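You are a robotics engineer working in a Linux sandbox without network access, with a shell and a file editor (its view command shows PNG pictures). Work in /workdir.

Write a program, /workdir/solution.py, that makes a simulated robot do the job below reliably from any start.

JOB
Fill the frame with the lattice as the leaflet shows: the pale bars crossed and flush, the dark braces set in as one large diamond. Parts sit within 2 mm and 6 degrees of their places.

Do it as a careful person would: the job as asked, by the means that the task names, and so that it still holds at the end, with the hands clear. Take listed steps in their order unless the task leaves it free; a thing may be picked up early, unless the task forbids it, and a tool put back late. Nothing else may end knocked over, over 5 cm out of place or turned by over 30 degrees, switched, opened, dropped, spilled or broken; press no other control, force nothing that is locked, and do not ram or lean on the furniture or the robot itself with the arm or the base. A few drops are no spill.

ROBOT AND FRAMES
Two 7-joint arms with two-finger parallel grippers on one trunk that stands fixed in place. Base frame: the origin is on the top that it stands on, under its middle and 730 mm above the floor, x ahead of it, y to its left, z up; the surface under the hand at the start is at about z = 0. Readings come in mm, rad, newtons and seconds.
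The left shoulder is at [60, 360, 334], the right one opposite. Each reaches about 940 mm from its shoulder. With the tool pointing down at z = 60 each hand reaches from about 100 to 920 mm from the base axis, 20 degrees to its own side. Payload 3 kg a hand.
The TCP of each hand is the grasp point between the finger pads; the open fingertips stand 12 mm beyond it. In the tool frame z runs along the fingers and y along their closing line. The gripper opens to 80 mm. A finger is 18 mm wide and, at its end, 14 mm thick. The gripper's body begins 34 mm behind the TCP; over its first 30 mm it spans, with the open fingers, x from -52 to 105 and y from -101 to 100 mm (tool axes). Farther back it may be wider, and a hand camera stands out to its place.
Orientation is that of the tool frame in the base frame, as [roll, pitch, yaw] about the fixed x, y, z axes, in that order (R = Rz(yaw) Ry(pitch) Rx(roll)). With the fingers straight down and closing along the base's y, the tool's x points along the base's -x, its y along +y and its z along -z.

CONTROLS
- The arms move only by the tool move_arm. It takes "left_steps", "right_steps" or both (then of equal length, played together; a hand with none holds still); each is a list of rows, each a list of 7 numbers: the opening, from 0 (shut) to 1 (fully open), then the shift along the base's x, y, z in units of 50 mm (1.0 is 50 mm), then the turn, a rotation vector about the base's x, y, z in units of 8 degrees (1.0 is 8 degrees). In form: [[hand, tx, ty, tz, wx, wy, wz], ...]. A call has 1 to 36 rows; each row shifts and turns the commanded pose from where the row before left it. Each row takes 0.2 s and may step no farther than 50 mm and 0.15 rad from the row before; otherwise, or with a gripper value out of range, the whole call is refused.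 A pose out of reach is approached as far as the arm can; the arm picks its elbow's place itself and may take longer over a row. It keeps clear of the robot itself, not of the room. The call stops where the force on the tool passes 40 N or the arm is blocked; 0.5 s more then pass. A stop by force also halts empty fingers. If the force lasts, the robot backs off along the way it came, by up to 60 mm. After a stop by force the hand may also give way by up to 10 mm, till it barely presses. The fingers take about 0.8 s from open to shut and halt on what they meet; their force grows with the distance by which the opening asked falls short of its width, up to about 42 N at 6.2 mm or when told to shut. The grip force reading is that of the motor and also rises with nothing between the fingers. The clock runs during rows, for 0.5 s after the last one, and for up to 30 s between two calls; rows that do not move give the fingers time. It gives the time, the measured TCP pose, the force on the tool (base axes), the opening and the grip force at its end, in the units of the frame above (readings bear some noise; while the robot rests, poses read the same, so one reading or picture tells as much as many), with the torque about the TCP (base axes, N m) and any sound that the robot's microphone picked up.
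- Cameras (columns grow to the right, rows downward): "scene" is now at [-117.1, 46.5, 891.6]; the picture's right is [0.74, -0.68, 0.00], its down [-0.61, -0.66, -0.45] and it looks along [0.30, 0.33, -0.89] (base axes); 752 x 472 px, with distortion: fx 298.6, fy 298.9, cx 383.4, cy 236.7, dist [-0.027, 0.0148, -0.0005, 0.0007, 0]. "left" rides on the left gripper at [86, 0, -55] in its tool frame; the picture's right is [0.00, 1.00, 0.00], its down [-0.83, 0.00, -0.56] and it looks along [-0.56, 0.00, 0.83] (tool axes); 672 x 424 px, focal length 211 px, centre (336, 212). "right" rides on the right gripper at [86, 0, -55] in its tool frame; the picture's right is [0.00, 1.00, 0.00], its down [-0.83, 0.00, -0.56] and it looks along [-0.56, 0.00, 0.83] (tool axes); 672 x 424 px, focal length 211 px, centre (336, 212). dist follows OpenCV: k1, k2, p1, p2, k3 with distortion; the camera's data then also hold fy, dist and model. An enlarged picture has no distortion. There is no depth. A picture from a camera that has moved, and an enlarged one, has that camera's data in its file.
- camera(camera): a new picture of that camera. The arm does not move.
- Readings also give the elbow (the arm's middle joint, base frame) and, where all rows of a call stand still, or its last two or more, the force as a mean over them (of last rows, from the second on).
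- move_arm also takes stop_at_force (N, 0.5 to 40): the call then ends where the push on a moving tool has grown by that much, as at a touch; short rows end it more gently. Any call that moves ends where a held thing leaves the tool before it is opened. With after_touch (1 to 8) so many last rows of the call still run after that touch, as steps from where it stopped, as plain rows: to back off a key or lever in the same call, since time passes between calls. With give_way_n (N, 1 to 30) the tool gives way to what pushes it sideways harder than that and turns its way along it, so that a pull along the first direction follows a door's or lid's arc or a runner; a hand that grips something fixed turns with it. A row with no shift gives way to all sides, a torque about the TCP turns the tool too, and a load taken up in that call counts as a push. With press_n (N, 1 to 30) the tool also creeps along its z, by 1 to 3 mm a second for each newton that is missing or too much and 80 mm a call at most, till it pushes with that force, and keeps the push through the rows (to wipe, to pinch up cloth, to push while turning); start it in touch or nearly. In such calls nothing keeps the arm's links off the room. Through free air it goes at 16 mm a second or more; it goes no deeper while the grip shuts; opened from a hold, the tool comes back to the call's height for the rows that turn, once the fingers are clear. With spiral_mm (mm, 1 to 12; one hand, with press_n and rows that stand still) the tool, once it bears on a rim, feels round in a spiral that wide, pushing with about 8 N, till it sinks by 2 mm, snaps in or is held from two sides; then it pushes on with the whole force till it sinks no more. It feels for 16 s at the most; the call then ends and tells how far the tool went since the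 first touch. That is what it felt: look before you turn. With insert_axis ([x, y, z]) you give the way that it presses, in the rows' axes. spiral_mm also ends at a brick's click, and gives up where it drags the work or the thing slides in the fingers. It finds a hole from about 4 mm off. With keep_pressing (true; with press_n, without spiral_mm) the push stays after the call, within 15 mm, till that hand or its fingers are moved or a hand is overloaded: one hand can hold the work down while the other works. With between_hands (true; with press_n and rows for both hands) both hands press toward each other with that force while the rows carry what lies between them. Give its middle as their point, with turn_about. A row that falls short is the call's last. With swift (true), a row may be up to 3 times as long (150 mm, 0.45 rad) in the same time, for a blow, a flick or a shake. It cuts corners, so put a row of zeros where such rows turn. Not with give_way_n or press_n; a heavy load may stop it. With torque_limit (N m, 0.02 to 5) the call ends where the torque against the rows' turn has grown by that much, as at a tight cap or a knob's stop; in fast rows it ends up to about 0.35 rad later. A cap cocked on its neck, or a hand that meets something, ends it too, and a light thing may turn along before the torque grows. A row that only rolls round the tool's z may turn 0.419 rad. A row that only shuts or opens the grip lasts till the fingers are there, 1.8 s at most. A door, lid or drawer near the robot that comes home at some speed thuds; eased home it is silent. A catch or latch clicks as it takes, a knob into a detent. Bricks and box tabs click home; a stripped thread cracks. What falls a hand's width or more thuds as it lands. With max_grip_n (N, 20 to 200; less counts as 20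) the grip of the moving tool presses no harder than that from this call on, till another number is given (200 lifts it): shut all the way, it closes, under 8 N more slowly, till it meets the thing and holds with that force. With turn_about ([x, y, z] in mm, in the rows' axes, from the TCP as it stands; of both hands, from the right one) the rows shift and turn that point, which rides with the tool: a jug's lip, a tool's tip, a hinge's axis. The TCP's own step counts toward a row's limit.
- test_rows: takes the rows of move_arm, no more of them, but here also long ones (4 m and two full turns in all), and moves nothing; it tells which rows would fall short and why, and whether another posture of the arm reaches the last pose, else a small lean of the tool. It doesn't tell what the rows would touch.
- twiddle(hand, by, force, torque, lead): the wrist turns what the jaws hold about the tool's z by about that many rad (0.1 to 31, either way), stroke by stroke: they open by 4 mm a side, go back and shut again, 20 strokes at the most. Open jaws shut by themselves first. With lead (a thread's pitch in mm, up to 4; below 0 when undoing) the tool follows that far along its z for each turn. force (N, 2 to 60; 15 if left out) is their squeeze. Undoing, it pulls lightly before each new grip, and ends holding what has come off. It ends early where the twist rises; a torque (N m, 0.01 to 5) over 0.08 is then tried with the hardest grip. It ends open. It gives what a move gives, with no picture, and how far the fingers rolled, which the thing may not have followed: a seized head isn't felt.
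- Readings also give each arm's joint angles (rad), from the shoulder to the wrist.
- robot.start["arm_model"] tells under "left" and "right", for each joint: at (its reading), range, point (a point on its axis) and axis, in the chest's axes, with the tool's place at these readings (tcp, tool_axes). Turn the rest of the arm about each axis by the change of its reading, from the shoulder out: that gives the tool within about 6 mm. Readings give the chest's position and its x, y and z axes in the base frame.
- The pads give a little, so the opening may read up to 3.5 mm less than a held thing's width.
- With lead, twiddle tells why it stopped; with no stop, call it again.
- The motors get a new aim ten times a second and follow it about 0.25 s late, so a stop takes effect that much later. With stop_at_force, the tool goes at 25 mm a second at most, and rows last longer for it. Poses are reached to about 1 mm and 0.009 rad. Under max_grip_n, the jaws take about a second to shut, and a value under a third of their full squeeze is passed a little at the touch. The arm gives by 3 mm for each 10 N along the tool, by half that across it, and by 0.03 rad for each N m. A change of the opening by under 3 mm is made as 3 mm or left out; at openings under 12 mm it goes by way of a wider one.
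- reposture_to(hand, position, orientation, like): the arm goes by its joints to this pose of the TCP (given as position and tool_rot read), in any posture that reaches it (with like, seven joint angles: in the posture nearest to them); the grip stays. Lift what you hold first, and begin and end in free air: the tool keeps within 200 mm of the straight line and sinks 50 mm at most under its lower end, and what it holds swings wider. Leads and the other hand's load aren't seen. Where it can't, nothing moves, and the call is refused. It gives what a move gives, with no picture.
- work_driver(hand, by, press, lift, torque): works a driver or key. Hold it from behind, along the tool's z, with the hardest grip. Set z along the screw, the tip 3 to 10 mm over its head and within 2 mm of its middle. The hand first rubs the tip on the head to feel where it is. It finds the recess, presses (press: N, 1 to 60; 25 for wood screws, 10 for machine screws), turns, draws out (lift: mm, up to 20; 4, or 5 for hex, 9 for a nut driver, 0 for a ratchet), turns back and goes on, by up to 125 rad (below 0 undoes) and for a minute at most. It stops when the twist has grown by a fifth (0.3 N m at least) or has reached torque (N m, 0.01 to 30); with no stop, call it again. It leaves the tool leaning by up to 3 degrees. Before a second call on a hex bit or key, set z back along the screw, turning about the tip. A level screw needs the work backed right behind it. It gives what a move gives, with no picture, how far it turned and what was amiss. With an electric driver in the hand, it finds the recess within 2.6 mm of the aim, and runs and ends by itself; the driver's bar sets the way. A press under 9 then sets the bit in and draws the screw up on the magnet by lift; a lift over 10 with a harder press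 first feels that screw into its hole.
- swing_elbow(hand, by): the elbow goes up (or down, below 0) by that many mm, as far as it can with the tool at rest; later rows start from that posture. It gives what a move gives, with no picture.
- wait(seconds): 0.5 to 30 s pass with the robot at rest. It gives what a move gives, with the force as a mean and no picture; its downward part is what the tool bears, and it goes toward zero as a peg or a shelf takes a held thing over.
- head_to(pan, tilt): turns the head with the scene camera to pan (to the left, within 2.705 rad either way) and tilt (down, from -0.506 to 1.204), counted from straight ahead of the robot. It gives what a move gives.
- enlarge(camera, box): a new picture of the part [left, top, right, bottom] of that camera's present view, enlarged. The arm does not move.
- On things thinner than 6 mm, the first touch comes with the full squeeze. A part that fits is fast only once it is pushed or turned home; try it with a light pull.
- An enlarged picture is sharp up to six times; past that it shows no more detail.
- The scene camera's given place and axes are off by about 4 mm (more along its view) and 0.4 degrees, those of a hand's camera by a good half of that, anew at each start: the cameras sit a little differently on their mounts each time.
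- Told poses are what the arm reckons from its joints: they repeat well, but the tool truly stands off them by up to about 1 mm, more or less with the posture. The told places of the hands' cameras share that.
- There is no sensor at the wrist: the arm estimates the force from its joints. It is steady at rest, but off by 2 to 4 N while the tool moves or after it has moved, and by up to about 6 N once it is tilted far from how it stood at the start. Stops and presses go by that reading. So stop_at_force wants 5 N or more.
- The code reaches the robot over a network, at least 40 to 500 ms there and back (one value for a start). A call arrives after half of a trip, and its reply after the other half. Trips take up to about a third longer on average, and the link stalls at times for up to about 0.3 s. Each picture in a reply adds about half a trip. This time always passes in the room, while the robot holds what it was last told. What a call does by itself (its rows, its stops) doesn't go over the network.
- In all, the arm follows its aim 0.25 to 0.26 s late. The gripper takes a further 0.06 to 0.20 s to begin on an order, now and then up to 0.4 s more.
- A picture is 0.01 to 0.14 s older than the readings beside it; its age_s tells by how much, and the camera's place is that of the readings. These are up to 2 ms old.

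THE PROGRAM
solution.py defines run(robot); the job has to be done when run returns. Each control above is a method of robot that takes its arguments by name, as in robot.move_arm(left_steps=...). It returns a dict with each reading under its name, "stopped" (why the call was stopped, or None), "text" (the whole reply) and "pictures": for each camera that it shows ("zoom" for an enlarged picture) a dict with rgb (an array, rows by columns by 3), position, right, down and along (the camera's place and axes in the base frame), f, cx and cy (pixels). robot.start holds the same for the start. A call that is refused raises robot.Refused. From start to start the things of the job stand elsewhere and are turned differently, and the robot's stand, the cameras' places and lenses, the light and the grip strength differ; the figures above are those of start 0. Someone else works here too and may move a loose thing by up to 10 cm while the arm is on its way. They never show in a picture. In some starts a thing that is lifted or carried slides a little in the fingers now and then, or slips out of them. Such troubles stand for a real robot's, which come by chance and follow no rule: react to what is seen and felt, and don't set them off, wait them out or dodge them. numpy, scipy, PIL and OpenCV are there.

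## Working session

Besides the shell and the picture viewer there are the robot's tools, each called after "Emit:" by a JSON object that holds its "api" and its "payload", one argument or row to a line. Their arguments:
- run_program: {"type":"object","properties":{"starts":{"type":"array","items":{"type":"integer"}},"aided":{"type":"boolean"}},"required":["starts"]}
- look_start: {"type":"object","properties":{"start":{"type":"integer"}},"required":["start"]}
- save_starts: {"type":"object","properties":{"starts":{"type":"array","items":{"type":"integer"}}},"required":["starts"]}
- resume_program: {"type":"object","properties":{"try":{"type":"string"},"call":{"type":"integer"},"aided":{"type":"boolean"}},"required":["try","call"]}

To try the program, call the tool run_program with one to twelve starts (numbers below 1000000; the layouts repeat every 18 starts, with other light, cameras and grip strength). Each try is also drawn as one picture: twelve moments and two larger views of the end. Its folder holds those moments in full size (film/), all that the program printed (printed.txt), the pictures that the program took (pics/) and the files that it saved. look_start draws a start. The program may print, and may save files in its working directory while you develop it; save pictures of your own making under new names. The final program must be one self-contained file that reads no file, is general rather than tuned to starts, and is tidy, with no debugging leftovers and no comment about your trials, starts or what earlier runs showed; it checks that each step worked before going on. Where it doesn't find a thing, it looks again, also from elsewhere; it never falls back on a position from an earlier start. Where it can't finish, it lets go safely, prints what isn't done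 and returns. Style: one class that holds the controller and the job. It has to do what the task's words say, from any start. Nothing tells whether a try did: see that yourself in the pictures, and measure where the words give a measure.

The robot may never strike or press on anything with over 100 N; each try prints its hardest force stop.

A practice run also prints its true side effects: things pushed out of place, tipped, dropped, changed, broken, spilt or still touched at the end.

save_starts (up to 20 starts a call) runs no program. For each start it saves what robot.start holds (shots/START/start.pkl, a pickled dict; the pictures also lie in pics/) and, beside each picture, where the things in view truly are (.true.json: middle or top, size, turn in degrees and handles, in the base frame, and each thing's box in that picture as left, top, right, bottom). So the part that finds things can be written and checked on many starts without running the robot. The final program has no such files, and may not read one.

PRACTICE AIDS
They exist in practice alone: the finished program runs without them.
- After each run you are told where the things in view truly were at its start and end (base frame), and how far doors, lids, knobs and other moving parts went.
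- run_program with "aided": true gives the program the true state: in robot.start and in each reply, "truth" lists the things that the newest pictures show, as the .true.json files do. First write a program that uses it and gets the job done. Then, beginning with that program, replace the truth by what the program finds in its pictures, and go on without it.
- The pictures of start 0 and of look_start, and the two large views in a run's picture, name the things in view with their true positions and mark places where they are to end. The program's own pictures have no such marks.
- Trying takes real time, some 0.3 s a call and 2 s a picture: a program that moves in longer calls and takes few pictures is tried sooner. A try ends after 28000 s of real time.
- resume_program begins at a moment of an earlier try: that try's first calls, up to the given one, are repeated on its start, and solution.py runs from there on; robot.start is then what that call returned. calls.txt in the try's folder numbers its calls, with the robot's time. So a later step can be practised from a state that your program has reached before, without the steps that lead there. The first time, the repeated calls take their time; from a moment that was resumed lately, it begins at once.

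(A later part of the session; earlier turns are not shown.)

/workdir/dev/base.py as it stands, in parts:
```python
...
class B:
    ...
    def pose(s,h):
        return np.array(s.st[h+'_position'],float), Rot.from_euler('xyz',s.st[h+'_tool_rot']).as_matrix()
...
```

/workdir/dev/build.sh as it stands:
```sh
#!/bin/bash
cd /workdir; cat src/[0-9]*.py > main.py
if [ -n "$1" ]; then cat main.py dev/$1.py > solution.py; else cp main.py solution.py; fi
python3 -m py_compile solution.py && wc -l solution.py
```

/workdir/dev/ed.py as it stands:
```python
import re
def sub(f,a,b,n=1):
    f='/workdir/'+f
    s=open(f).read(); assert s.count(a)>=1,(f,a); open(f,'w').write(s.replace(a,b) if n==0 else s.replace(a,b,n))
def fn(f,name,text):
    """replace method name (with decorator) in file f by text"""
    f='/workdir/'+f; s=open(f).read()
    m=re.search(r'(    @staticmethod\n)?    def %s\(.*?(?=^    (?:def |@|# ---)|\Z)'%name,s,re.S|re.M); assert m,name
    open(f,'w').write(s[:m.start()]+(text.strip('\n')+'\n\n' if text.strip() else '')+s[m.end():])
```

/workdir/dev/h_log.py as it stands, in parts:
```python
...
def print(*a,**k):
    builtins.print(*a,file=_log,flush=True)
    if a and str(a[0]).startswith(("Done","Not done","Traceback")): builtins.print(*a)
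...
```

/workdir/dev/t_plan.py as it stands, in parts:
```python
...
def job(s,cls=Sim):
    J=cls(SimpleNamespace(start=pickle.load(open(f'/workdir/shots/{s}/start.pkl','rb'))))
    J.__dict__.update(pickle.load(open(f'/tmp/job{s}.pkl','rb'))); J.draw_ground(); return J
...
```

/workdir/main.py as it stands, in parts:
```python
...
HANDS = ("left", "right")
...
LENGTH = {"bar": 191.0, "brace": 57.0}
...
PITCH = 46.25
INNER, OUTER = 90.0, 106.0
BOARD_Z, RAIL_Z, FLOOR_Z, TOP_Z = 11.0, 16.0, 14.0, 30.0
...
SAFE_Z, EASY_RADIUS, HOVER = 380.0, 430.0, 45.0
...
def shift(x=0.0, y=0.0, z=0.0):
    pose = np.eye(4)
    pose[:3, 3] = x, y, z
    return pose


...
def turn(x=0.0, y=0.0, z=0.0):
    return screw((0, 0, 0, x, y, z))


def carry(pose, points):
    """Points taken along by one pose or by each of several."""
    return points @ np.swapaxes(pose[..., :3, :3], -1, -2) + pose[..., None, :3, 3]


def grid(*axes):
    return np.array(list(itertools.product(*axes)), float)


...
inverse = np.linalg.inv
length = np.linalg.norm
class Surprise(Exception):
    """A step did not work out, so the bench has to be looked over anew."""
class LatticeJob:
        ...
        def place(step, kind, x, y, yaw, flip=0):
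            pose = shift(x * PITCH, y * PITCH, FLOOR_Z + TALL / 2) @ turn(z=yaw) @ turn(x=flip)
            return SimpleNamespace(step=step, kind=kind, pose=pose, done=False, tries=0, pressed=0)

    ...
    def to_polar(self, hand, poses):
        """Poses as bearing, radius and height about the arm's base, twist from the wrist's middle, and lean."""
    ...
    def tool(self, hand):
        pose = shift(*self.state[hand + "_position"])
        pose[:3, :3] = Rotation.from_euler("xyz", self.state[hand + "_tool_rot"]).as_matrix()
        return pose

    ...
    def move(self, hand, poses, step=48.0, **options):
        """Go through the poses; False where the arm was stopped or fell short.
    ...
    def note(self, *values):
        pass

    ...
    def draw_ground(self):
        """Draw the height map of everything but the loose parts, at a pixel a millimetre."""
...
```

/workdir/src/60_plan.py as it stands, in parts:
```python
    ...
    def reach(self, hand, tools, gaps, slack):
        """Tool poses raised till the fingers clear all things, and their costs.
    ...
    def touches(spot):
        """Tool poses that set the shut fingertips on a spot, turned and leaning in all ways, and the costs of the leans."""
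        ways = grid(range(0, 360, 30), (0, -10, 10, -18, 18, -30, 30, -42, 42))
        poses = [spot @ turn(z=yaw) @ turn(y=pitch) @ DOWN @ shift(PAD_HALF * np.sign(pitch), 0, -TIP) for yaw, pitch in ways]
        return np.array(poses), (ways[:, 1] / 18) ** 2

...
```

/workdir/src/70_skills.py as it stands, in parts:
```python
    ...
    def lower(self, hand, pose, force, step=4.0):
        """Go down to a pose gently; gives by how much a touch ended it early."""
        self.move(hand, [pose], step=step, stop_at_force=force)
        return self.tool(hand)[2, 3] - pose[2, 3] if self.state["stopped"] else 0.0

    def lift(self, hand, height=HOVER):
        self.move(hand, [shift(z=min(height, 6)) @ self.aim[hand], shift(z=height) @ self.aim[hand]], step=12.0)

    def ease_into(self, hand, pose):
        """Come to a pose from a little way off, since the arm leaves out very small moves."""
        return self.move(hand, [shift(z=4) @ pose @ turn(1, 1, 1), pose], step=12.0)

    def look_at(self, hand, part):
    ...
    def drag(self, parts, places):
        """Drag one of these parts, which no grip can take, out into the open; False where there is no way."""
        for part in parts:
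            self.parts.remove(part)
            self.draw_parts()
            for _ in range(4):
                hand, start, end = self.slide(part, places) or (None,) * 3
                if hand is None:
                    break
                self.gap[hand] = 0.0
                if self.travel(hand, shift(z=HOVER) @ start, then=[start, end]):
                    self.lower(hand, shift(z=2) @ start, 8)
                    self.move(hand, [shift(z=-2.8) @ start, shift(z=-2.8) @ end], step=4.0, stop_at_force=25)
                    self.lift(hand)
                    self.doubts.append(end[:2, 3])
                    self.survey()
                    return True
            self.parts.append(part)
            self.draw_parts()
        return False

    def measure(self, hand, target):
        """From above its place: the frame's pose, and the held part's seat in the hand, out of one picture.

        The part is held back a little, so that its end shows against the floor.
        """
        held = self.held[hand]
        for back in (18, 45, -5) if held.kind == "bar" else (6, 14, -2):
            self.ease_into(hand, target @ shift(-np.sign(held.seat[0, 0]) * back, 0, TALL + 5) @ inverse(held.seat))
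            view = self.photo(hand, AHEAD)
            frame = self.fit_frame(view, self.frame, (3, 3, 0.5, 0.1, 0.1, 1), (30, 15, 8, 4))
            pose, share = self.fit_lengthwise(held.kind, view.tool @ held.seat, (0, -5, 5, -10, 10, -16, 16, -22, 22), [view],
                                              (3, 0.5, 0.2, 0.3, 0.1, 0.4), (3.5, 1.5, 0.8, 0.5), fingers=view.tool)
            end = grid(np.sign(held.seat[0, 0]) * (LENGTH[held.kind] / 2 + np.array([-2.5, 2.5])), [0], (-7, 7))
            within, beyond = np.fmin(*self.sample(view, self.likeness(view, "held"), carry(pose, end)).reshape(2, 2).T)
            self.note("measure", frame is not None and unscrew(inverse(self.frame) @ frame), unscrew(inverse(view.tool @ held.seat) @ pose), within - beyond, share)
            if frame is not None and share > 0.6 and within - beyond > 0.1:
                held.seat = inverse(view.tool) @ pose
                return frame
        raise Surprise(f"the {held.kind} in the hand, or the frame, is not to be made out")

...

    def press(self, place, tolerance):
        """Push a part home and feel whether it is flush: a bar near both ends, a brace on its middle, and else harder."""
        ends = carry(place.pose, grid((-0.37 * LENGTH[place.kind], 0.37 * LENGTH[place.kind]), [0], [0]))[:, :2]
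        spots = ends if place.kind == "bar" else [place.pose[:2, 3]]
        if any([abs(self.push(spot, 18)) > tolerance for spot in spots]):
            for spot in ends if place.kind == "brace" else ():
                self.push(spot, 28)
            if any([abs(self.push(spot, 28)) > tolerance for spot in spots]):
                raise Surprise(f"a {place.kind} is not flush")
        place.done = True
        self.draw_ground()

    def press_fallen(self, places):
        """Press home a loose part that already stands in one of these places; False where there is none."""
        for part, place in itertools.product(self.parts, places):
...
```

```bash
cd /workdir && cat > /tmp/e1.py <<'EOF'
exec(open('/workdir/dev/ed.py').read())
F='src/70_skills.py'
fn(F,'lift','''
    def lift(self, hand, height=HOVER):
        top = shift(z=height) @ self.aim[hand]
        for _ in range(2):
            if self.move(hand, [shift(z=min(6, top[2, 3] - self.aim[hand][2, 3])) @ self.aim[hand], top], step=12.0):
                return
''')
sub(F,'share > 0.6 and','share > 0.35 and')
sub(F,'''                    self.lower(hand, shift(z=2) @ start, 8)
                    self.move(hand, [shift(z=-2.8) @ start, shift(z=-2.8) @ end], step=4.0, stop_at_force=25)
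''','''                    self.lower(hand, shift(z=6) @ start, 8)
                    self.lower(hand, shift(z=-4) @ start, 5, step=1.0)
                    touch = self.aim[hand]
                    self.move(hand, [touch] * 5 + [end @ inverse(start) @ touch], step=3.0, press_n=7, insert_axis=[0, 0, -1])
                    self.note("drag", touch[2, 3] - start[2, 3], self.tool(hand)[:3, 3] - end[:3, 3], self.state[hand + "_force"])
                    self.aim[hand], self.readings[hand] = self.tool(hand), 0
''')
fn(F,'push','''
    def push(self, spots, force):
        """Push with shut fingertips on the first handy one of these spots of the lattice, and then on the rim nearby.

        Gives how much higher than the rim the spot feels.
        """
        side = grid([(INNER + OUTER) / 2], (np.arange(4) - 1.5) * PITCH, [0])
        rim = np.concatenate([carry(turn(z=angle), side) for angle in (0, 90, 180, 270)])
        options = []
        for hand, (rank, spot) in itertools.product(HANDS, enumerate(spots)):
            touches, cost = self.touches(self.frame @ shift(*spot[:2], TOP_Z))
            cost += self.reach(hand, touches, 0.0, 1.0)[1] + 6 * rank + 10 * self.parked[hand]
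            cost += np.abs(self.to_polar(hand, touches) - self.to_polar(hand, self.aim[hand][None]))[:, 3] / 60
            ways = (rim - spot)[:, :2] @ self.frame[:2, :2].T
            for row in np.argsort(cost)[:12]:
                seconds = np.array([shift(*way) @ touches[row] for way in ways])
                total = cost[row] + self.reach(hand, seconds, 0.0, 1.0)[1] + length(ways, axis=1) / 30
                options.append((total.min(), hand, [touches[row], seconds[total.argmin()]]))
        for cost, hand, pair in sorted(options, key=lambda option: option[0])[:30]:
            self.gap[hand] = 0.0
            if cost < np.inf and self.travel(hand, shift(z=24) @ pair[0], then=[shift(z=-6) @ pose for pose in pair]):
                heights = []
                for touch in pair:
                    self.move(hand, [shift(z=24) @ touch, shift(z=12) @ touch], step=12.0)
                    self.lower(hand, shift(z=-7) @ touch, force, step=1.5)
                    heights.append(self.tool(hand)[2, 3])
                    self.lift(hand, 24)
                self.note("press", heights[0] - heights[1], heights[1] - pair[1][2, 3], hand, cost, pair[0][:2, 3], pair[1][:2, 3])
                return heights[0] - heights[1]
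        raise Surprise("no finger can get at the lattice")
''')
fn(F,'press','''
    def press(self, place, tolerance):
        """Push a part home and feel whether it is flush: a bar on both halves, a brace on its middle, and else harder."""
        shares = np.array([0.37, 0.12, -0.12]) * LENGTH[place.kind]
        halves = [carry(place.pose, grid(side * shares, [0], [0])) for side in (-1, 1)]
        checks = halves if place.kind == "bar" else [[place.pose[:3, 3]]]
        if any([abs(self.push(spots, 12)) > tolerance for spots in checks]):
            for spots in halves if place.kind == "brace" else ():
                self.push(spots, 20)
            if any([abs(self.push(spots, 20)) > tolerance for spots in checks]):
                raise Surprise(f"a {place.kind} is not flush")
        place.done = True
        self.draw_ground()
''')
sub('src/60_plan.py','ways = grid(range(0, 360, 30), (0, -10','ways = grid(range(0, 360, 15), (0, -10')
EOF
python3 /tmp/e1.py && dev/build.sh h_log && cat > dev/t_push.py <<'EOF'
exec(open('/workdir/dev/t_plan.py').read().split("if __name__")[0])
class P(LatticeJob):
    def travel(self,hand,goal,then=(),**k):
        self.res=(hand,then); raise KeyError
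for s in [int(a) for a in sys.argv[1:]] or range(18):
    J=job(s,P); J.parts=[]; out=[]; t0=time.time()
    for pl in J.places:
        J.draw_ground()
        shares = np.array([0.37, 0.12, -0.12]) * LENGTH[pl.kind]
        halves = [carry(pl.pose, grid(side * shares, [0], [0])) for side in (-1, 1)]
        for spots in halves if pl.kind=='bar' else [[pl.pose[:3,3]]]:
            try: J.push(spots,12)
            except KeyError:
                h,(a,b)=J.res; tip=lambda p:(p@[0,0,12,1])[:2]
                d=length(tip(a)-carry(J.frame,np.array(spots))[0,:2]); pit=math.degrees(math.acos(-a[2,2]))
                out.append('%s%s%s/%d'%(h[0],'' if d<15 else '*%d'%d,'' if pit<1 else 'p%d'%(pit+.5),length(tip(a)-tip(b))))
            except Surprise: out.append('NONE')
        pl.done=True
    print(s,J.frame[:2,3].round(),'%.0fs'%(time.time()-t0),' '.join(out),flush=True)
EOF
ls /tmp/job*.pkl | wc -l; python3 dev/t_push.py
```

```text
1556 solution.py
18
0 [343. 400.] 11s lp18/35 lp10/35 lp10/35 lp10/35 r/35 lp18/35 r/35 lp10/35 lp30/51 lp10/35 r/35 lp10/35 lp10/28 lp10/28 lp18/28 lp30/54 lp10/28 lp18/28 r/28 r/28
1 [293. 350.] 10s r/35 lp30/35 lp18/35 lp18/35 r/35 lp42/35 rp18/74 lp18/35 lp42/51 lp18/35 rp18/51 lp10/35 lp18/28 lp18/28 lp30/28 r/121 lp18/28 r/28 r/28 r/74
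2 [343.   1.] 11s r/35 l/35 r/35 l/35 l/35 r/35 l/35 l/35 r/35 l/35 l/35 r/35 l/28 l/28 lp10/28 r/28 r/28 r/28 rp10/28 l/28
3 [343.  -0.] 11s r/35 l/35 r/35 l/35 l/35 r/35 l/35 l/35 r/35 l/35 l/35 r/35 l/28 l/28 lp10/28 r/28 r/28 r/28 l/28 l/28
4 [ 342. -101.] 11s rp10/35 r/35 rp10/35 r/35 l/35 r/35 l/35 r/35 l/35 r/35 l/35 r/35 r/28 r/28 l/28 l/28 r/28 rp10/28 l/28 l/28
5 [342. -99.] 11s rp10/35 r/35 rp10/35 r/35 l/35 r/35 l/35 r/35 l/35 r/35 l/35 r/35 r/28 r/28 r/28 l/28 r/28 rp10/28 l/28 l/28
6 [ 342. -100.] 11s rp10/35 r/35 rp10/35 r/35 l/35 l/35 l/35 r/35 l/35 r/35 l/35 r/35 r/28 r/28 l/28 l/28 r/28 rp10/28 l/28 l/28
7 [344. 200.] 11s lp10/35 lp18/35 l/35 lp10/35 r/35 r/35 r/35 l/35 r/35 lp10/35 r/35 l/35 l/28 lp18/28 r/28 r/28 l/28 l/28 lp10/28 r/28
8 [342.   0.] 11s r/35 l/35 r/35 l/35 l/35 r/35 l/35 l/35 r/35 l/35 l/35 r/35 l/28 l/28 lp10/28 r/28 r/28 r/28 rp10/28 l/28
9 [343. 250.] 11s lp10/35 lp18/35 lp10/35 lp10/35 r/35 r/35 r/35 l/35 r/35 lp10/35 r/35 l/35 lp10/28 lp18/28 lp18/54 r/28 l/28 lp10/28 r/28 r/28
10 [343. 100.] 10s l/35 lp10/35 l/35 lp10/35 r/35 r/35 r/35 l/35 r/35 l/35 r/35 l/35 l/28 lp10/28 r/28 r/28 l/28 l/28 l/28 r/28
11 [343.   0.] 10s r/35 l/35 r/35 l/35 l/35 r/35 r/35 r/35 r/35 l/35 l/35 r/35 l/28 l/28 lp10/28 r/28 r/28 r/28 rp10/28 l/28
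12 [ 343. -100.] 10s rp10/35 r/35 rp10/35 r/35 l/35 r/35 l/35 r/35 l/35 r/35 l/35 r/35 r/28 r/28 r/28 l/28 r/28 rp10/28 l/28 l/28
13 [293. 350.] 10s r/35 lp30/35 lp18/35 lp18/35 r/35 lp42/35 rp18/74 lp18/35 lp42/51 lp10/35 rp18/51 lp10/35 lp18/28 lp18/28 lp30/28 r/121 lp18/28 r/28 r/28 rp18/74
14 [343.   0.] 10s r/35 l/35 r/35 l/35 l/35 r/35 r/35 r/35 r/35 l/35 l/35 r/35 l/28 l/28 r/28 r/28 r/28 r/28 rp10/28 l/28
15 [342. 101.] 10s l/35 lp10/35 l/35 lp10/35 r/35 r/35 r/35 l/35 r/35 l/35 r/35 l/35 l/28 lp10/28 r/28 r/28 l/28 l/28 r/28 r/28
16 [343. 200.] 11s lp10/35 lp18/35 l/35 lp10/35 r/35 r/35 r/35 l/35 r/35 lp10/35 r/35 l/35 l/28 lp18/28 r/28 r/28 l/28 l/28 lp10/28 r/28
17 [343. 351.] 11s lp18/35 lp18/35 lp10/35 lp10/35 r/35 lp30/35 r/35 lp10/35 r/35 lp10/35 r/35 lp10/35 lp10/28 lp18/28 lp18/28 r/28 lp10/28 lp10/28 r/28 r/28
```

Emit:
{"api": "run_program", "payload": {
  "starts": [1,6,7,8,10,11,12,13,14,15,17,9],
  "aided": true
}}

```text
start 1: the program ran to its end; ended at 1613 s after 831 calls; force stops 1, the hardest at 40 N; side effects: none; picture: runs/024_start1/film.png
truly, at the start (base frame, mm): notched bar middle [284.0, 620.0, 19.0], turned -90.0 degrees; notched bar middle [326.0, 620.0, 19.0], turned -90.0 degrees; notched bar middle [368.0, 620.0, 19.0], turned -90.0 degrees; notched bar middle [410.0, 620.0, 19.0], turned -90.0 degrees; pointed brace middle [299.0, -24.0, 19.0], turned 10.0 degrees; pointed brace middle [333.0, 175.0, 19.0], turned 23.0 degrees; pointed brace middle [472.0, 366.0, 3.0], turned -84.0 degrees; pointed brace middle [473.0, 253.0, 8.0], turned -79.0 degrees; pointed brace middle [283.0, 88.0, 19.0], turned 81.0 degrees; pointed brace middle [403.0, 85.0, 19.0], turned 172.0 degrees; pointed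 brace middle [433.0, 24.0, 19.0], turned -121.0 degrees; pointed brace middle [175.0, 197.0, 19.0], turned 13.0 degrees; lattice panel leaflet middle [604.0, 342.0, 133.0], turned -90.0 degrees; lattice frame middle [293.0, 350.0, 20.0], turned -90.0 degrees; lattice panel parts board middle [305.0, 350.0, 8.0], turned -90.0 degrees
truly, at the end (base frame, mm): notched bar middle [247.0, 350.0, 22.0], turned 90.0 degrees; notched bar middle [294.0, 350.0, 22.0], turned 90.0 degrees; notched bar middle [340.0, 350.0, 22.0], turned -90.0 degrees; notched bar middle [294.0, 304.0, 22.0], turned -180.0 degrees; notched bar middle [294.0, 351.0, 22.0], turned -180.0 degrees; notched bar middle [293.0, 397.0, 22.0], turned -180.0 degrees; pointed brace middle [224.0, 373.0, 22.0], turned 45.0 degrees; pointed brace middle [363.0, 328.0, 22.0], turned 45.0 degrees; pointed brace middle [224.0, 327.0, 22.0], turned -45.0 degrees; pointed brace middle [317.0, 281.0, 22.0], turned -135.0 degrees; pointed brace middle [317.0, 420.0, 22.0], turned 135.0 degrees; pointed brace middle [363.0, 374.0, 22.0], turned 135.0 degrees; pointed brace middle [270.0, 419.0, 22.0], turned 45.0 degrees; pointed brace middle [271.0, 281.0, 22.0], turned -45.0 degrees
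Done.

start 6: the program ran to its end; ended at 801 s after 484 calls; force stops 0; side effects: none; picture: runs/024_start6/film.png
truly, at the start (base frame, mm): notched bar middle [212.0, 192.0, 19.0], turned 114.0 degrees; notched bar middle [292.0, 170.0, 19.0], turned -90.0 degrees; notched bar middle [506.0, 212.0, 19.0], turned -100.0 degrees; notched bar middle [376.0, 170.0, 19.0], turned -90.0 degrees; notched bar middle [418.0, 170.0, 19.0], turned -90.0 degrees; notched bar middle [460.0, 170.0, 19.0], turned -90.0 degrees; pointed brace middle [275.0, -233.0, 19.0], turned 169.0 degrees; pointed brace middle [403.0, -254.0, 19.0], turned -172.0 degrees; pointed brace middle [497.0, -190.0, 19.0], turned -26.0 degrees; pointed brace middle [470.0, -314.0, 19.0], turned 59.0 degrees; pointed brace middle [190.0, -220.0, 8.0], turned 103.0 degrees; pointed brace middle [203.0, -313.0, 19.0], turned 59.0 degrees; pointed brace middle [261.0, -285.0, 19.0], turned -176.0 degrees; pointed brace middle [363.0, -501.0, 16.0], turned 81.0 degrees; lattice panel leaflet middle [644.0, -171.0, 133.0], turned -91.0 degrees; lattice frame middle [343.0, -100.0, 20.0], turned -90.0 degrees
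truly, at the end (base frame, mm): notched bar middle [390.0, -100.0, 22.0], turned 90.0 degrees; notched bar middle [343.0, -100.0, 22.0], turned -90.0 degrees; notched bar middle [297.0, -100.0, 22.0], turned -90.0 degrees; notched bar middle [343.0, -147.0, 22.0], turned 0.0 degrees; notched bar middle [343.0, -100.0, 22.0], turned 0.0 degrees; notched bar middle [343.0, -54.0, 22.0], turned 0.0 degrees; pointed brace middle [274.0, -123.0, 22.0], turned 135.0 degrees; pointed brace middle [320.0, -31.0, 22.0], turned -135.0 degrees; pointed brace middle [413.0, -77.0, 22.0], turned 135.0 degrees; pointed brace middle [367.0, -31.0, 22.0], turned 134.0 degrees; pointed brace middle [413.0, -123.0, 22.0], turned 45.0 degrees; pointed brace middle [367.0, -170.0, 22.0], turned 45.0 degrees; pointed brace middle [320.0, -170.0, 22.0], turned -45.0 degrees; pointed brace middle [274.0, -77.0, 22.0], turned -136.0 degrees
Done.

start 7: the program ran to its end; ended at 1365 s after 660 calls; force stops 2, the hardest at 40 N; side effects: none; picture: runs/024_start7/film.png
truly, at the start (base frame, mm): notched bar middle [292.0, 470.0, 19.0], turned -90.0 degrees; notched bar middle [376.0, 470.0, 19.0], turned -90.0 degrees; notched bar middle [418.0, 470.0, 19.0], turned -90.0 degrees; notched bar middle [460.0, 470.0, 19.0], turned -90.0 degrees; pointed brace middle [238.0, -122.0, 19.0], turned -79.0 degrees; pointed brace middle [326.0, 61.0, 19.0], turned -21.0 degrees; pointed brace middle [498.0, 96.0, 19.0], turned -90.0 degrees; pointed brace middle [465.0, 50.0, 19.0], turned -73.0 degrees; pointed brace middle [197.0, -11.0, 8.0], turned 91.0 degrees; pointed brace middle [192.0, 89.0, 16.0], turned -1.0 degrees; pointed brace middle [323.0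, -201.0, 16.0], turned -92.0 degrees; pointed brace middle [237.0, -209.0, 9.0], turned -121.0 degrees; lattice panel leaflet middle [636.0, 186.0, 133.0], turned -87.0 degrees
truly, at the end (base frame, mm): notched bar middle [343.0, 200.0, 22.0], turned -90.0 degrees; notched bar middle [389.0, 200.0, 22.0], turned -90.0 degrees; notched bar middle [296.0, 200.0, 22.0], turned 90.0 degrees; notched bar middle [343.0, 246.0, 22.0], turned 180.0 degrees; notched bar middle [343.0, 200.0, 22.0], turned 180.0 degrees; notched bar middle [343.0, 154.0, 22.0], turned 180.0 degrees; pointed brace middle [319.0, 270.0, 22.0], turned 45.0 degrees; pointed brace middle [412.0, 224.0, 22.0], turned -44.0 degrees; pointed brace middle [366.0, 131.0, 22.0], turned -135.0 degrees; pointed brace middle [366.0, 270.0, 22.0], turned -45.0 degrees; pointed brace middle [319.0, 131.0, 22.0], turned 135.0 degrees; pointed brace middle [273.0, 224.0, 22.0], turned -136.0 degrees; pointed brace middle [412.0, 177.0, 22.0], turned -135.0 degrees; pointed brace middle [273.0, 177.0, 22.0], turned 135.0 degrees
Done.

start 8: the program ran to its end; ended at 1131 s after 570 calls; force stops 0; side effects: none; picture: runs/024_start8/film.png
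truly, at the start (base frame, mm): notched bar middle [196.0, 231.0, 18.0], turned -127.0 degrees; notched bar middle [292.0, 270.0, 19.0], turned -90.0 degrees; notched bar middle [334.0, 270.0, 19.0], turned -90.0 degrees; notched bar middle [376.0, 270.0, 19.0], turned -90.0 degrees; notched bar middle [418.0, 270.0, 19.0], turned -90.0 degrees; notched bar middle [460.0, 270.0, 19.0], turned -90.0 degrees; pointed brace middle [281.0, -276.0, 19.0], turned 176.0 degrees; pointed brace middle [376.0, -166.0, 19.0], turned 167.0 degrees; pointed brace middle [486.0, -181.0, 19.0], turned -40.0 degrees; pointed brace middle [524.0, -89.0, 3.0], turned 98.0 degrees; pointed brace middle [250.0, -150.0, 19.0], turned 162.0 degrees; pointed brace middle [321.0, -387.0, 19.0], turned -73.0 degrees; pointed brace middle [209.0, -261.0, 19.0], turned 104.0 degrees; pointed brace middle [358.0, -371.0, 19.0], turned 101.0 degrees; lattice panel leaflet middle [651.0, 10.0, 133.0], turned -90.0 degrees; lattice frame middle [343.0, 0.0, 20.0], turned -90.0 degrees
truly, at the end (base frame, mm): notched bar middle [389.0, -1.0, 22.0], turned -90.0 degrees; notched bar middle [343.0, -1.0, 22.0], turned -90.0 degrees; notched bar middle [296.0, -1.0, 22.0], turned -90.0 degrees; notched bar middle [343.0, -47.0, 22.0], turned 0.0 degrees; notched bar middle [343.0, 0.0, 22.0], turned 0.0 degrees; notched bar middle [343.0, 46.0, 22.0], turned -180.0 degrees; pointed brace middle [412.0, 22.0, 22.0], turned -45.0 degrees; pointed brace middle [320.0, 69.0, 22.0], turned -135.0 degrees; pointed brace middle [273.0, 22.0, 22.0], turned -135.0 degrees; pointed brace middle [412.0, -24.0, 22.0], turned -135.0 degrees; pointed brace middle [366.0, 69.0, 22.0], turned -45.0 degrees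; pointed brace middle [273.0, -23.0, 22.0], turned 135.0 degrees; pointed brace middle [320.0, -70.0, 22.0], turned -45.0 degrees; pointed brace middle [366.0, -70.0, 22.0], turned -135.0 degrees
Done.

start 10: the program ran to its end; ended at 1125 s after 618 calls; force stops 2, the hardest at 40 N; side effects: none; picture: runs/024_start10/film.png
truly, at the start (base frame, mm): notched bar middle [214.0, 357.0, 19.0], turned 81.0 degrees; notched bar middle [292.0, 370.0, 19.0], turned -90.0 degrees; notched bar middle [334.0, 370.0, 19.0], turned -90.0 degrees; notched bar middle [376.0, 370.0, 19.0], turned -90.0 degrees; notched bar middle [418.0, 370.0, 19.0], turned -90.0 degrees; notched bar middle [460.0, 370.0, 19.0], turned -90.0 degrees; pointed brace middle [278.0, -309.0, 3.0], turned -21.0 degrees; pointed brace middle [323.0, -105.0, 19.0], turned -90.0 degrees; pointed brace middle [476.0, 60.0, 19.0], turned 114.0 degrees; pointed brace middle [436.0, -35.0, 19.0], turned -158.0 degrees; pointed brace middle [346.0, -161.0, 19.0], turned -93.0 degrees; pointed brace middle [179.0, -36.0, 3.0], turned -82.0 degrees; pointed brace middle [203.0, -263.0, 19.0], turned 89.0 degrees; pointed brace middle [488.0, -131.0, 19.0], turned 93.0 degrees; lattice panel leaflet middle [630.0, 96.0, 133.0], turned -89.0 degrees; lattice frame middle [343.0, 100.0, 20.0], turned -90.0 degrees
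truly, at the end (base frame, mm): notched bar middle [390.0, 100.0, 22.0], turned 90.0 degrees; notched bar middle [298.0, 100.0, 22.0], turned -90.0 degrees; notched bar middle [344.0, 100.0, 22.0], turned -90.0 degrees; notched bar middle [344.0, 146.0, 22.0], turned 180.0 degrees; notched bar middle [344.0, 100.0, 22.0], turned -180.0 degrees; notched bar middle [344.0, 54.0, 22.0], turned 180.0 degrees; pointed brace middle [413.0, 77.0, 22.0], turned -135.0 degrees; pointed brace middle [413.0, 124.0, 22.0], turned -45.0 degrees; pointed brace middle [367.0, 31.0, 22.0], turned -135.0 degrees; pointed brace middle [274.0, 124.0, 22.0], turned -136.0 degrees; pointed brace middle [367.0, 169.0, 22.0], turned -45.0 degrees; pointed brace middle [275.0, 77.0, 22.0], turned -45.0 degrees; pointed brace middle [320.0, 169.0, 22.0], turned 45.0 degrees; pointed brace middle [321.0, 31.0, 22.0], turned 135.0 degrees
Done.

start 11: the program ran to its end; ended at 1041 s after 577 calls; force stops 2, the hardest at 40 N; side effects: none; picture: runs/024_start11/film.png
truly, at the start (base frame, mm): notched bar middle [186.0, 294.0, 10.0], turned 73.0 degrees; notched bar middle [292.0, 270.0, 19.0], turned -90.0 degrees; notched bar middle [334.0, 270.0, 19.0], turned -90.0 degrees; notched bar middle [376.0, 270.0, 19.0], turned -90.0 degrees; notched bar middle [418.0, 270.0, 19.0], turned -90.0 degrees; notched bar middle [460.0, 270.0, 19.0], turned -90.0 degrees; pointed brace middle [323.0, -403.0, 15.0], turned 95.0 degrees; pointed brace middle [369.0, -152.0, 19.0], turned -169.0 degrees; pointed brace middle [525.0, -200.0, 3.0], turned 96.0 degrees; pointed brace middle [503.0, -68.0, 19.0], turned 70.0 degrees; pointed brace middle [407.0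, -386.0, 19.0], turned 5.0 degrees; pointed brace middle [247.0, -388.0, 19.0], turned 41.0 degrees; pointed brace middle [268.0, -168.0, 19.0], turned -121.0 degrees; pointed brace middle [302.0, -247.0, 19.0], turned -155.0 degrees; lattice panel leaflet middle [640.0, 0.0, 133.0], turned -90.0 degrees; lattice frame middle [343.0, 0.0, 20.0], turned -90.0 degrees
truly, at the end (base frame, mm): notched bar middle [389.0, 0.0, 22.0], turned 90.0 degrees; notched bar middle [343.0, 0.0, 22.0], turned -90.0 degrees; notched bar middle [297.0, 0.0, 22.0], turned -90.0 degrees; notched bar middle [343.0, -47.0, 22.0], turned 0.0 degrees; notched bar middle [343.0, 0.0, 22.0], turned 0.0 degrees; notched bar middle [343.0, 46.0, 22.0], turned -180.0 degrees; pointed brace middle [320.0, -70.0, 22.0], turned -45.0 degrees; pointed brace middle [273.0, 23.0, 22.0], turned -135.0 degrees; pointed brace middle [412.0, -23.0, 22.0], turned 45.0 degrees; pointed brace middle [366.0, -70.0, 22.0], turned -135.0 degrees; pointed brace middle [320.0, 69.0, 22.0], turned 45.0 degrees; pointed brace middle [273.0, -24.0, 22.0], turned -45.0 degrees; pointed brace middle [366.0, 69.0, 22.0], turned -45.0 degrees; pointed brace middle [412.0, 22.0, 22.0], turned -44.0 degrees
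Done.

start 12: the program ran to its end; ended at 906 s after 546 calls; force stops 1, the hardest at 40 N; side effects: none; picture: runs/024_start12/film.png
truly, at the start (base frame, mm): notched bar middle [191.0, 107.0, 17.0], turned 134.0 degrees; notched bar middle [292.0, 170.0, 19.0], turned -90.0 degrees; notched bar middle [502.0, 227.0, 19.0], turned 78.0 degrees; notched bar middle [376.0, 170.0, 19.0], turned -90.0 degrees; notched bar middle [418.0, 170.0, 19.0], turned -90.0 degrees; notched bar middle [460.0, 170.0, 19.0], turned -90.0 degrees; pointed brace middle [266.0, -437.0, 19.0], turned -163.0 degrees; pointed brace middle [331.0, -249.0, 19.0], turned 0.0 degrees; pointed brace middle [499.0, -170.0, 19.0], turned 146.0 degrees; pointed brace middle [478.0, -301.0, 19.0], turned -30.0 degrees; pointed brace middle [246.0, -374.0, 19.0], turned -147.0 degrees; pointed brace middle [292.0, -496.0, 17.0], turned 89.0 degrees; pointed brace middle [491.0, -422.0, 19.0], turned 123.0 degrees; pointed brace middle [442.0, -488.0, 19.0], turned 140.0 degrees; lattice panel leaflet middle [651.0, -81.0, 133.0], turned -89.0 degrees; split spindle middle [316.0, -685.0, 82.0], turned 10.0 degrees
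truly, at the end (base frame, mm): notched bar middle [389.0, -100.0, 22.0], turned 90.0 degrees; notched bar middle [343.0, -100.0, 22.0], turned -90.0 degrees; notched bar middle [296.0, -100.0, 22.0], turned 90.0 degrees; notched bar middle [343.0, -146.0, 22.0], turned 0.0 degrees; notched bar middle [343.0, -100.0, 22.0], turned 0.0 degrees; notched bar middle [343.0, -53.0, 22.0], turned 0.0 degrees; pointed brace middle [412.0, -122.0, 22.0], turned -135.0 degrees; pointed brace middle [366.0, -169.0, 22.0], turned 45.0 degrees; pointed brace middle [273.0, -76.0, 22.0], turned -135.0 degrees; pointed brace middle [412.0, -77.0, 22.0], turned 135.0 degrees; pointed brace middle [273.0, -123.0, 22.0], turned -45.0 degrees; pointed brace middle [319.0, -169.0, 22.0], turned 135.0 degrees; pointed brace middle [366.0, -30.0, 22.0], turned 135.0 degrees; pointed brace middle [320.0, -30.0, 22.0], turned -135.0 degrees
Traceback (most recent call last):
  File "solution.py", line 1555, in run
    try: Dev(robot).run()
         ~~~~~~~~~~~~~~^^
  File "solution.py", line 1497, in run
    self.work()
    ~~~~~~~~~^^
  File "solution.py", line 1485, in work
    self.look_round()
    ~~~~~~~~~~~~~~~^^
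  File "solution.py", line 1475, in look_round
    self.survey()
    ~~~~~~~~~~~^^
  File "solution.py", line 1541, in survey
    super().survey(); self.note('survey',[sum(p.kind==k for p in self.parts) for k in LENGTH],unscrew(self.frame))
    ~~~~~~~~~~~~~~^^
  File "solution.py", line 865, in survey
    self.check_frame([view for view in views if length(view.told[:2, 3] - self.frame[:2, 3]) < 120])
    ~~~~~~~~~~~~~~~~^^^^^^^^^^^^^^^^^^^^^^^^^^^^^^^^^^^^^^^^^^^^^^^^^^^^^^^^^^^^^^^^^^^^^^^^^^^^^^^^
  File "solution.py", line 886, in check_frame
    seen = [(view, self.fit_frame(view, self.frame)) for view in views]
                   ~~~~~~~~~~~~~~^^^^^^^^^^^^^^^^^^
  File "solution.py", line 467, in fit_frame
    found = self.trace_floor(view, frame @ screw(state), reach)
  File "solution.py", line 459, in trace_floor
    found = self.trace(view, -self.likeness(view, "held"), frame, *self.floor_edges(view, frame), reach)
  File "solution.py", line 395, in trace
    profile = cv2.remap(field, probes[..., 0], probes[..., 1], cv2.INTER_LINEAR, borderValue=math.nan)
cv2.error: OpenCV(4.12.0) /io/opencv/modules/imgproc/src/imgwarp.cpp:1703: error: (-215:Assertion failed) !_map1.empty() in function 'remap'

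start 13: the program ran to its end; ended at 1935 s after 895 calls; force stops 1, the hardest at 40 N; side effects: none; picture: runs/024_start13/film.png
truly, at the start (base frame, mm): notched bar middle [242.0, 620.0, 19.0], turned -90.0 degrees; notched bar middle [284.0, 620.0, 19.0], turned -90.0 degrees; notched bar middle [326.0, 620.0, 19.0], turned -90.0 degrees; notched bar middle [368.0, 620.0, 19.0], turned -90.0 degrees; notched bar middle [410.0, 620.0, 19.0], turned -90.0 degrees; pointed brace middle [429.0, 67.0, 19.0], turned -45.0 degrees; pointed brace middle [482.0, 368.0, 3.0], turned -106.0 degrees; pointed brace middle [445.0, 176.0, 19.0], turned 23.0 degrees; pointed brace middle [308.0, 212.0, 19.0], turned 164.0 degrees; pointed brace middle [151.0, 12.0, 19.0], turned -146.0 degrees; pointed brace middle [185.0, 116.0, 19.0], turned 176.0 degrees; pointed brace middle [166.0, 79.0, 19.0], turned 148.0 degrees; pointed brace middle [288.0, 80.0, 19.0], turned 143.0 degrees; lattice panel leaflet middle [593.0, 377.0, 133.0], turned -89.0 degrees; lattice frame middle [293.0, 350.0, 20.0], turned -90.0 degrees; lattice panel parts board middle [305.0, 350.0, 8.0], turned -90.0 degrees
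truly, at the end (base frame, mm): notched bar middle [248.0, 350.0, 22.0], turned -90.0 degrees; notched bar middle [294.0, 350.0, 22.0], turned 90.0 degrees; notched bar middle [340.0, 350.0, 22.0], turned -90.0 degrees; notched bar middle [294.0, 303.0, 22.0], turned -180.0 degrees; notched bar middle [294.0, 350.0, 22.0], turned 180.0 degrees; notched bar middle [294.0, 396.0, 22.0], turned -180.0 degrees; pointed brace middle [317.0, 281.0, 22.0], turned -136.0 degrees; pointed brace middle [224.0, 326.0, 22.0], turned -45.0 degrees; pointed brace middle [363.0, 327.0, 22.0], turned 45.0 degrees; pointed brace middle [317.0, 419.0, 22.0], turned 135.0 degrees; pointed brace middle [224.0, 373.0, 22.0], turned -135.0 degrees; pointed brace middle [271.0, 280.0, 22.0], turned 135.0 degrees; pointed brace middle [271.0, 419.0, 22.0], turned -135.0 degrees; pointed brace middle [363.0, 373.0, 22.0], turned 135.0 degrees
Done.

start 14: the program ran to its end; ended at 1193 s after 597 calls; force stops 0; side effects: none; picture: runs/024_start14/film.png
truly, at the start (base frame, mm): notched bar middle [201.0, 279.0, 19.0], turned 92.0 degrees; notched bar middle [292.0, 270.0, 19.0], turned -90.0 degrees; notched bar middle [334.0, 270.0, 19.0], turned -90.0 degrees; notched bar middle [376.0, 270.0, 19.0], turned -90.0 degrees; notched bar middle [418.0, 270.0, 19.0], turned -90.0 degrees; notched bar middle [460.0, 270.0, 19.0], turned -90.0 degrees; pointed brace middle [249.0, -385.0, 19.0], turned 139.0 degrees; pointed brace middle [506.0, 19.0, 19.0], turned 133.0 degrees; pointed brace middle [495.0, -194.0, 19.0], turned 153.0 degrees; pointed brace middle [491.0, -74.0, 19.0], turned -164.0 degrees; pointed brace middle [327.0, -338.0, 19.0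], turned 28.0 degrees; pointed brace middle [539.0, -234.0, 3.0], turned 111.0 degrees; pointed brace middle [188.0, -144.0, 9.0], turned -138.0 degrees; pointed brace middle [315.0, -165.0, 19.0], turned 68.0 degrees; lattice panel leaflet middle [640.0, 0.0, 133.0], turned -90.0 degrees; lattice frame middle [343.0, 0.0, 20.0], turned -90.0 degrees
truly, at the end (base frame, mm): notched bar middle [390.0, 0.0, 22.0], turned 90.0 degrees; notched bar middle [343.0, 0.0, 22.0], turned -90.0 degrees; notched bar middle [297.0, 0.0, 22.0], turned -90.0 degrees; notched bar middle [344.0, -46.0, 22.0], turned 0.0 degrees; notched bar middle [344.0, 0.0, 22.0], turned 0.0 degrees; notched bar middle [344.0, 47.0, 22.0], turned -180.0 degrees; pointed brace middle [320.0, -69.0, 22.0], turned 135.0 degrees; pointed brace middle [274.0, -23.0, 22.0], turned -45.0 degrees; pointed brace middle [274.0, 23.0, 22.0], turned 45.0 degrees; pointed brace middle [320.0, 70.0, 22.0], turned -135.0 degrees; pointed brace middle [413.0, 24.0, 22.0], turned 135.0 degrees; pointed brace middle [366.0, -69.0, 22.0], turned -135.0 degrees; pointed brace middle [413.0, -23.0, 22.0], turned 45.0 degrees; pointed brace middle [366.0, 70.0, 22.0], turned 135.0 degrees
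Done.

start 15: the program ran to its end; ended at 1999 s after 1162 calls; force stops 6, the hardest at 40 N; side effects: none; picture: runs/024_start15/film.png
truly, at the start (base frame, mm): notched bar middle [250.0, 370.0, 19.0], turned -90.0 degrees; notched bar middle [195.0, 356.0, 8.0], turned -91.0 degrees; notched bar middle [334.0, 370.0, 19.0], turned -90.0 degrees; notched bar middle [376.0, 370.0, 19.0], turned -90.0 degrees; notched bar middle [418.0, 370.0, 19.0], turned -90.0 degrees; notched bar middle [460.0, 370.0, 19.0], turned -90.0 degrees; pointed brace middle [189.0, 40.0, 8.0], turned -97.0 degrees; pointed brace middle [477.0, -84.0, 19.0], turned 59.0 degrees; pointed brace middle [326.0, -67.0, 19.0], turned -27.0 degrees; pointed brace middle [492.0, 95.0, 19.0], turned -118.0 degrees; pointed brace middle [486.0, -256.0, 19.0], turned -113.0 degrees; pointed brace middle [534.0, -174.0, 3.0], turned 52.0 degrees; pointed brace middle [178.0, -233.0, 3.0], turned 111.0 degrees; pointed brace middle [310.0, -262.0, 19.0], turned -117.0 degrees; lattice panel leaflet middle [639.0, 132.0, 133.0], turned -90.0 degrees
truly, at the end (base frame, mm): notched bar middle [470.0, -324.0, 8.0], turned 0.0 degrees; notched bar middle [443.0, 251.0, 19.0], turned 180.0 degrees; notched bar middle [415.0, -249.0, 19.0], turned 0.0 degrees; notched bar middle [395.0, -149.0, 19.0], turned -180.0 degrees; notched bar middle [168.0, 49.0, 8.0], turned 90.0 degrees; notched bar middle [218.0, -75.0, 19.0], turned 90.0 degrees; pointed brace middle [319.0, 31.0, 22.0], turned -45.0 degrees; pointed brace middle [320.0, 170.0, 22.0], turned -134.0 degrees; pointed brace middle [412.0, 124.0, 22.0], turned -45.0 degrees; pointed brace middle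 [365.0, 31.0, 22.0], turned -134.0 degrees; pointed brace middle [273.0, 124.0, 22.0], turned -135.0 degrees; pointed brace middle [412.0, 77.0, 22.0], turned 45.0 degrees; pointed brace middle [273.0, 78.0, 22.0], turned -46.0 degrees; pointed brace middle [366.0, 170.0, 22.0], turned -45.0 degrees
Traceback (most recent call last):
  File "solution.py", line 1555, in run
    try: Dev(robot).run()
         ~~~~~~~~~~~~~~^^
  File "solution.py", line 1497, in run
    self.work()
    ~~~~~~~~~^^
  File "solution.py", line 1488, in work
    self.advance(missing)
    ~~~~~~~~~~~~^^^^^^^^^
  File "solution.py", line 1441, in advance
    if plan and self.pick(plan):
                ~~~~~~~~~^^^^^^
  File "solution.py", line 1190, in pick
    self.parts.remove(part)
    ~~~~~~~~~~~~~~~~~^^^^^^
ValueError: The truth value of an array with more than one element is ambiguous. Use a.any() or a.all()

start 17: the program ran to its end; ended at 1052 s after 535 calls; force stops 1, the hardest at 40 N; side effects: none; picture: runs/024_start17/film.png
truly, at the start (base frame, mm): notched bar middle [292.0, 620.0, 19.0], turned -90.0 degrees; notched bar middle [334.0, 620.0, 19.0], turned -90.0 degrees; notched bar middle [376.0, 620.0, 19.0], turned -90.0 degrees; notched bar middle [418.0, 620.0, 19.0], turned -90.0 degrees; notched bar middle [460.0, 620.0, 19.0], turned -90.0 degrees; pointed brace middle [402.0, 57.0, 19.0], turned -3.0 degrees; pointed brace middle [498.0, 321.0, 19.0], turned -148.0 degrees; pointed brace middle [496.0, 378.0, 19.0], turned -28.0 degrees; pointed brace middle [461.0, 165.0, 19.0], turned -74.0 degrees; pointed brace middle [357.0, -44.0, 17.0], turned -87.0 degrees; pointed brace middle [181.0, 231.0, 8.0], turned 145.0 degrees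; pointed brace middle [435.0, 0.0, 19.0], turned -22.0 degrees; pointed brace middle [189.0, 30.0, 16.0], turned 5.0 degrees; lattice panel leaflet middle [651.0, 335.0, 133.0], turned -90.0 degrees; lattice frame middle [343.0, 350.0, 20.0], turned -90.0 degrees; lattice panel parts board middle [355.0, 350.0, 8.0], turned -90.0 degrees
truly, at the end (base frame, mm): notched bar middle [297.0, 350.0, 22.0], turned 90.0 degrees; notched bar middle [344.0, 350.0, 22.0], turned -90.0 degrees; notched bar middle [390.0, 350.0, 22.0], turned -90.0 degrees; notched bar middle [344.0, 304.0, 22.0], turned -180.0 degrees; notched bar middle [344.0, 350.0, 22.0], turned -180.0 degrees; notched bar middle [343.0, 397.0, 22.0], turned -180.0 degrees; pointed brace middle [413.0, 328.0, 22.0], turned 45.0 degrees; pointed brace middle [366.0, 420.0, 22.0], turned 135.0 degrees; pointed brace middle [413.0, 374.0, 22.0], turned -45.0 degrees; pointed brace middle [320.0, 419.0, 22.0], turned 45.0 degrees; pointed brace middle [367.0, 281.0, 22.0], turned -135.0 degrees; pointed brace middle [275.0, 327.0, 22.0], turned -45.0 degrees; pointed brace middle [274.0, 373.0, 22.0], turned -134.0 degrees; pointed brace middle [321.0, 281.0, 22.0], turned -45.0 degrees
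Done.

start 9: the program ran to its end; ended at 1224 s after 759 calls; force stops 2, the hardest at 40 N; side effects: none; picture: runs/024_start9/film.png
truly, at the start (base frame, mm): notched bar middle [250.0, 520.0, 19.0], turned -90.0 degrees; notched bar middle [334.0, 520.0, 19.0], turned -90.0 degrees; notched bar middle [376.0, 520.0, 19.0], turned -90.0 degrees; notched bar middle [418.0, 520.0, 19.0], turned -90.0 degrees; notched bar middle [460.0, 520.0, 19.0], turned -90.0 degrees; pointed brace middle [237.0, 64.0, 19.0], turned -70.0 degrees; pointed brace middle [490.0, 229.0, 19.0], turned 96.0 degrees; pointed brace middle [381.0, 45.0, 19.0], turned -90.0 degrees; pointed brace middle [518.0, 29.0, 8.0], turned 79.0 degrees; pointed brace middle [390.0, -138.0, 19.0], turned 77.0 degrees; pointed brace middle [479.0, -125.0, 19.0], turned 168.0 degrees; pointed brace middle [337.0, -39.0, 19.0], turned -14.0 degrees; pointed brace middle [339.0, -88.0, 19.0], turned -9.0 degrees; lattice panel leaflet middle [628.0, 320.0, 133.0], turned -91.0 degrees; lattice frame middle [343.0, 250.0, 20.0], turned -90.0 degrees; lattice panel parts board middle [355.0, 250.0, 8.0], turned -90.0 degrees
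truly, at the end (base frame, mm): notched bar middle [343.0, 250.0, 22.0], turned -90.0 degrees; notched bar middle [298.0, 250.0, 22.0], turned 90.0 degrees; notched bar middle [390.0, 250.0, 22.0], turned -90.0 degrees; notched bar middle [343.0, 296.0, 22.0], turned -180.0 degrees; notched bar middle [344.0, 204.0, 22.0], turned -180.0 degrees; notched bar middle [344.0, 250.0, 22.0], turned -180.0 degrees; pointed brace middle [366.0, 320.0, 22.0], turned -45.0 degrees; pointed brace middle [275.0, 227.0, 22.0], turned -45.0 degrees; pointed brace middle [413.0, 273.0, 22.0], turned -45.0 degrees; pointed brace middle [367.0, 181.0, 22.0], turned 45.0 degrees; pointed brace middle [320.0, 320.0, 22.0], turned 45.0 degrees; pointed brace middle [321.0, 181.0, 22.0], turned -45.0 degrees; pointed brace middle [274.0, 273.0, 22.0], turned -135.0 degrees; pointed brace middle [413.0, 227.0, 22.0], turned 45.0 degrees
Done.
```

```bash
cd /workdir; grep -n -e Looking -e check -e survey runs/024_start12/log.txt | cut -c1-150 | head -40; echo; grep -n -e Looking -e check -e survey -e lost runs/024_start15/log.txt | cut -c1-150 | head -70
```

```text
1:  90 #17 survey (6 8) [343.1 -99.7 0.0 0.0 0.0 -0.2]
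170: 864 #50 check bar True (0.72 nan)
171: 864 #50 check bar True (0.47 nan)
172: 864 #50 check bar True (0.35 nan)
173: 864 #50 check bar True (0.64 0.73)
174: 864 #50 check bar True (0.38 0.60)
175: 864 #50 check bar True (0.69 0.46)
176:Looking again: the lattice does not look complete.
188:    self.survey()
190:  File "solution.py", line 1541, in survey
191:    super().survey(); self.note('survey',[sum(p.kind==k for p in self.parts) for k in LENGTH],unscrew(self.frame))
193:  File "solution.py", line 865, in survey
194:    self.check_frame([view for view in views if length(view.told[:2, 3] - self.frame[:2, 3]) < 120])
196:  File "solution.py", line 886, in check_frame

1:  94 #17 survey (6 8) [342.3 100.9 0.0 0.0 0.0 0.3]
38:Looking again: a bar is not flush.
39: 287 #30 survey (5 8) [342.3 100.9 0.0 0.0 0.0 0.3]
52:Looking again: a bar is not flush.
53: 397 #38 check bar True (0.50 0.57)
54: 397 #38 survey (6 8) [342.3 100.9 0.0 0.0 0.0 0.3]
73:Looking again: a bar is not flush.
74: 533 #46 survey (5 8) [342.3 100.9 0.0 0.0 0.0 0.3]
86:Looking again: a bar is not flush.
87: 642 #54 check bar True (0.45 nan)
88: 642 #54 survey (6 8) [342.3 100.9 0.0 0.0 0.0 0.3]
233:Looking again: the fingers met something above a brace.
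234:1351 #88 survey (0 2) [342.3 100.9 0.0 0.0 0.0 0.3]
269:1566 #97 check bar True (nan 0.40)
270:1566 #97 check bar True (nan 0.32)
271:1566 #97 check bar True (nan 0.24)
272:1566 #97 check bar True (0.61 0.46)
273:1566 #97 check bar True (0.45 0.60)
274:1566 #97 check bar True (0.46 0.15)
275:Looking again: the lattice does not look complete.
276:1602 #105 check bar True (0.17 0.47)
277:1602 #105 check brace True (0.37 0.38)
278:1602 #105 check brace True (0.35 nan)
279:1602 #105 check brace True (0.16 0.32)
280:1602 #105 survey (4 2) [342.3 100.9 0.0 0.0 0.0 0.3]
301:Looking again: a bar had to be laid down.
302:1756 #114 check bar True (0.32 nan)
303:1756 #114 check bar True (0.87 0.88)
304:1756 #114 check bar True (0.90 0.83)
305:1756 #114 check bar True (0.83 0.90)
306:1756 #114 check brace True (0.28 0.36)
307:1756 #114 survey (6 0) [342.3 100.9 0.0 0.0 0.0 0.3]
```

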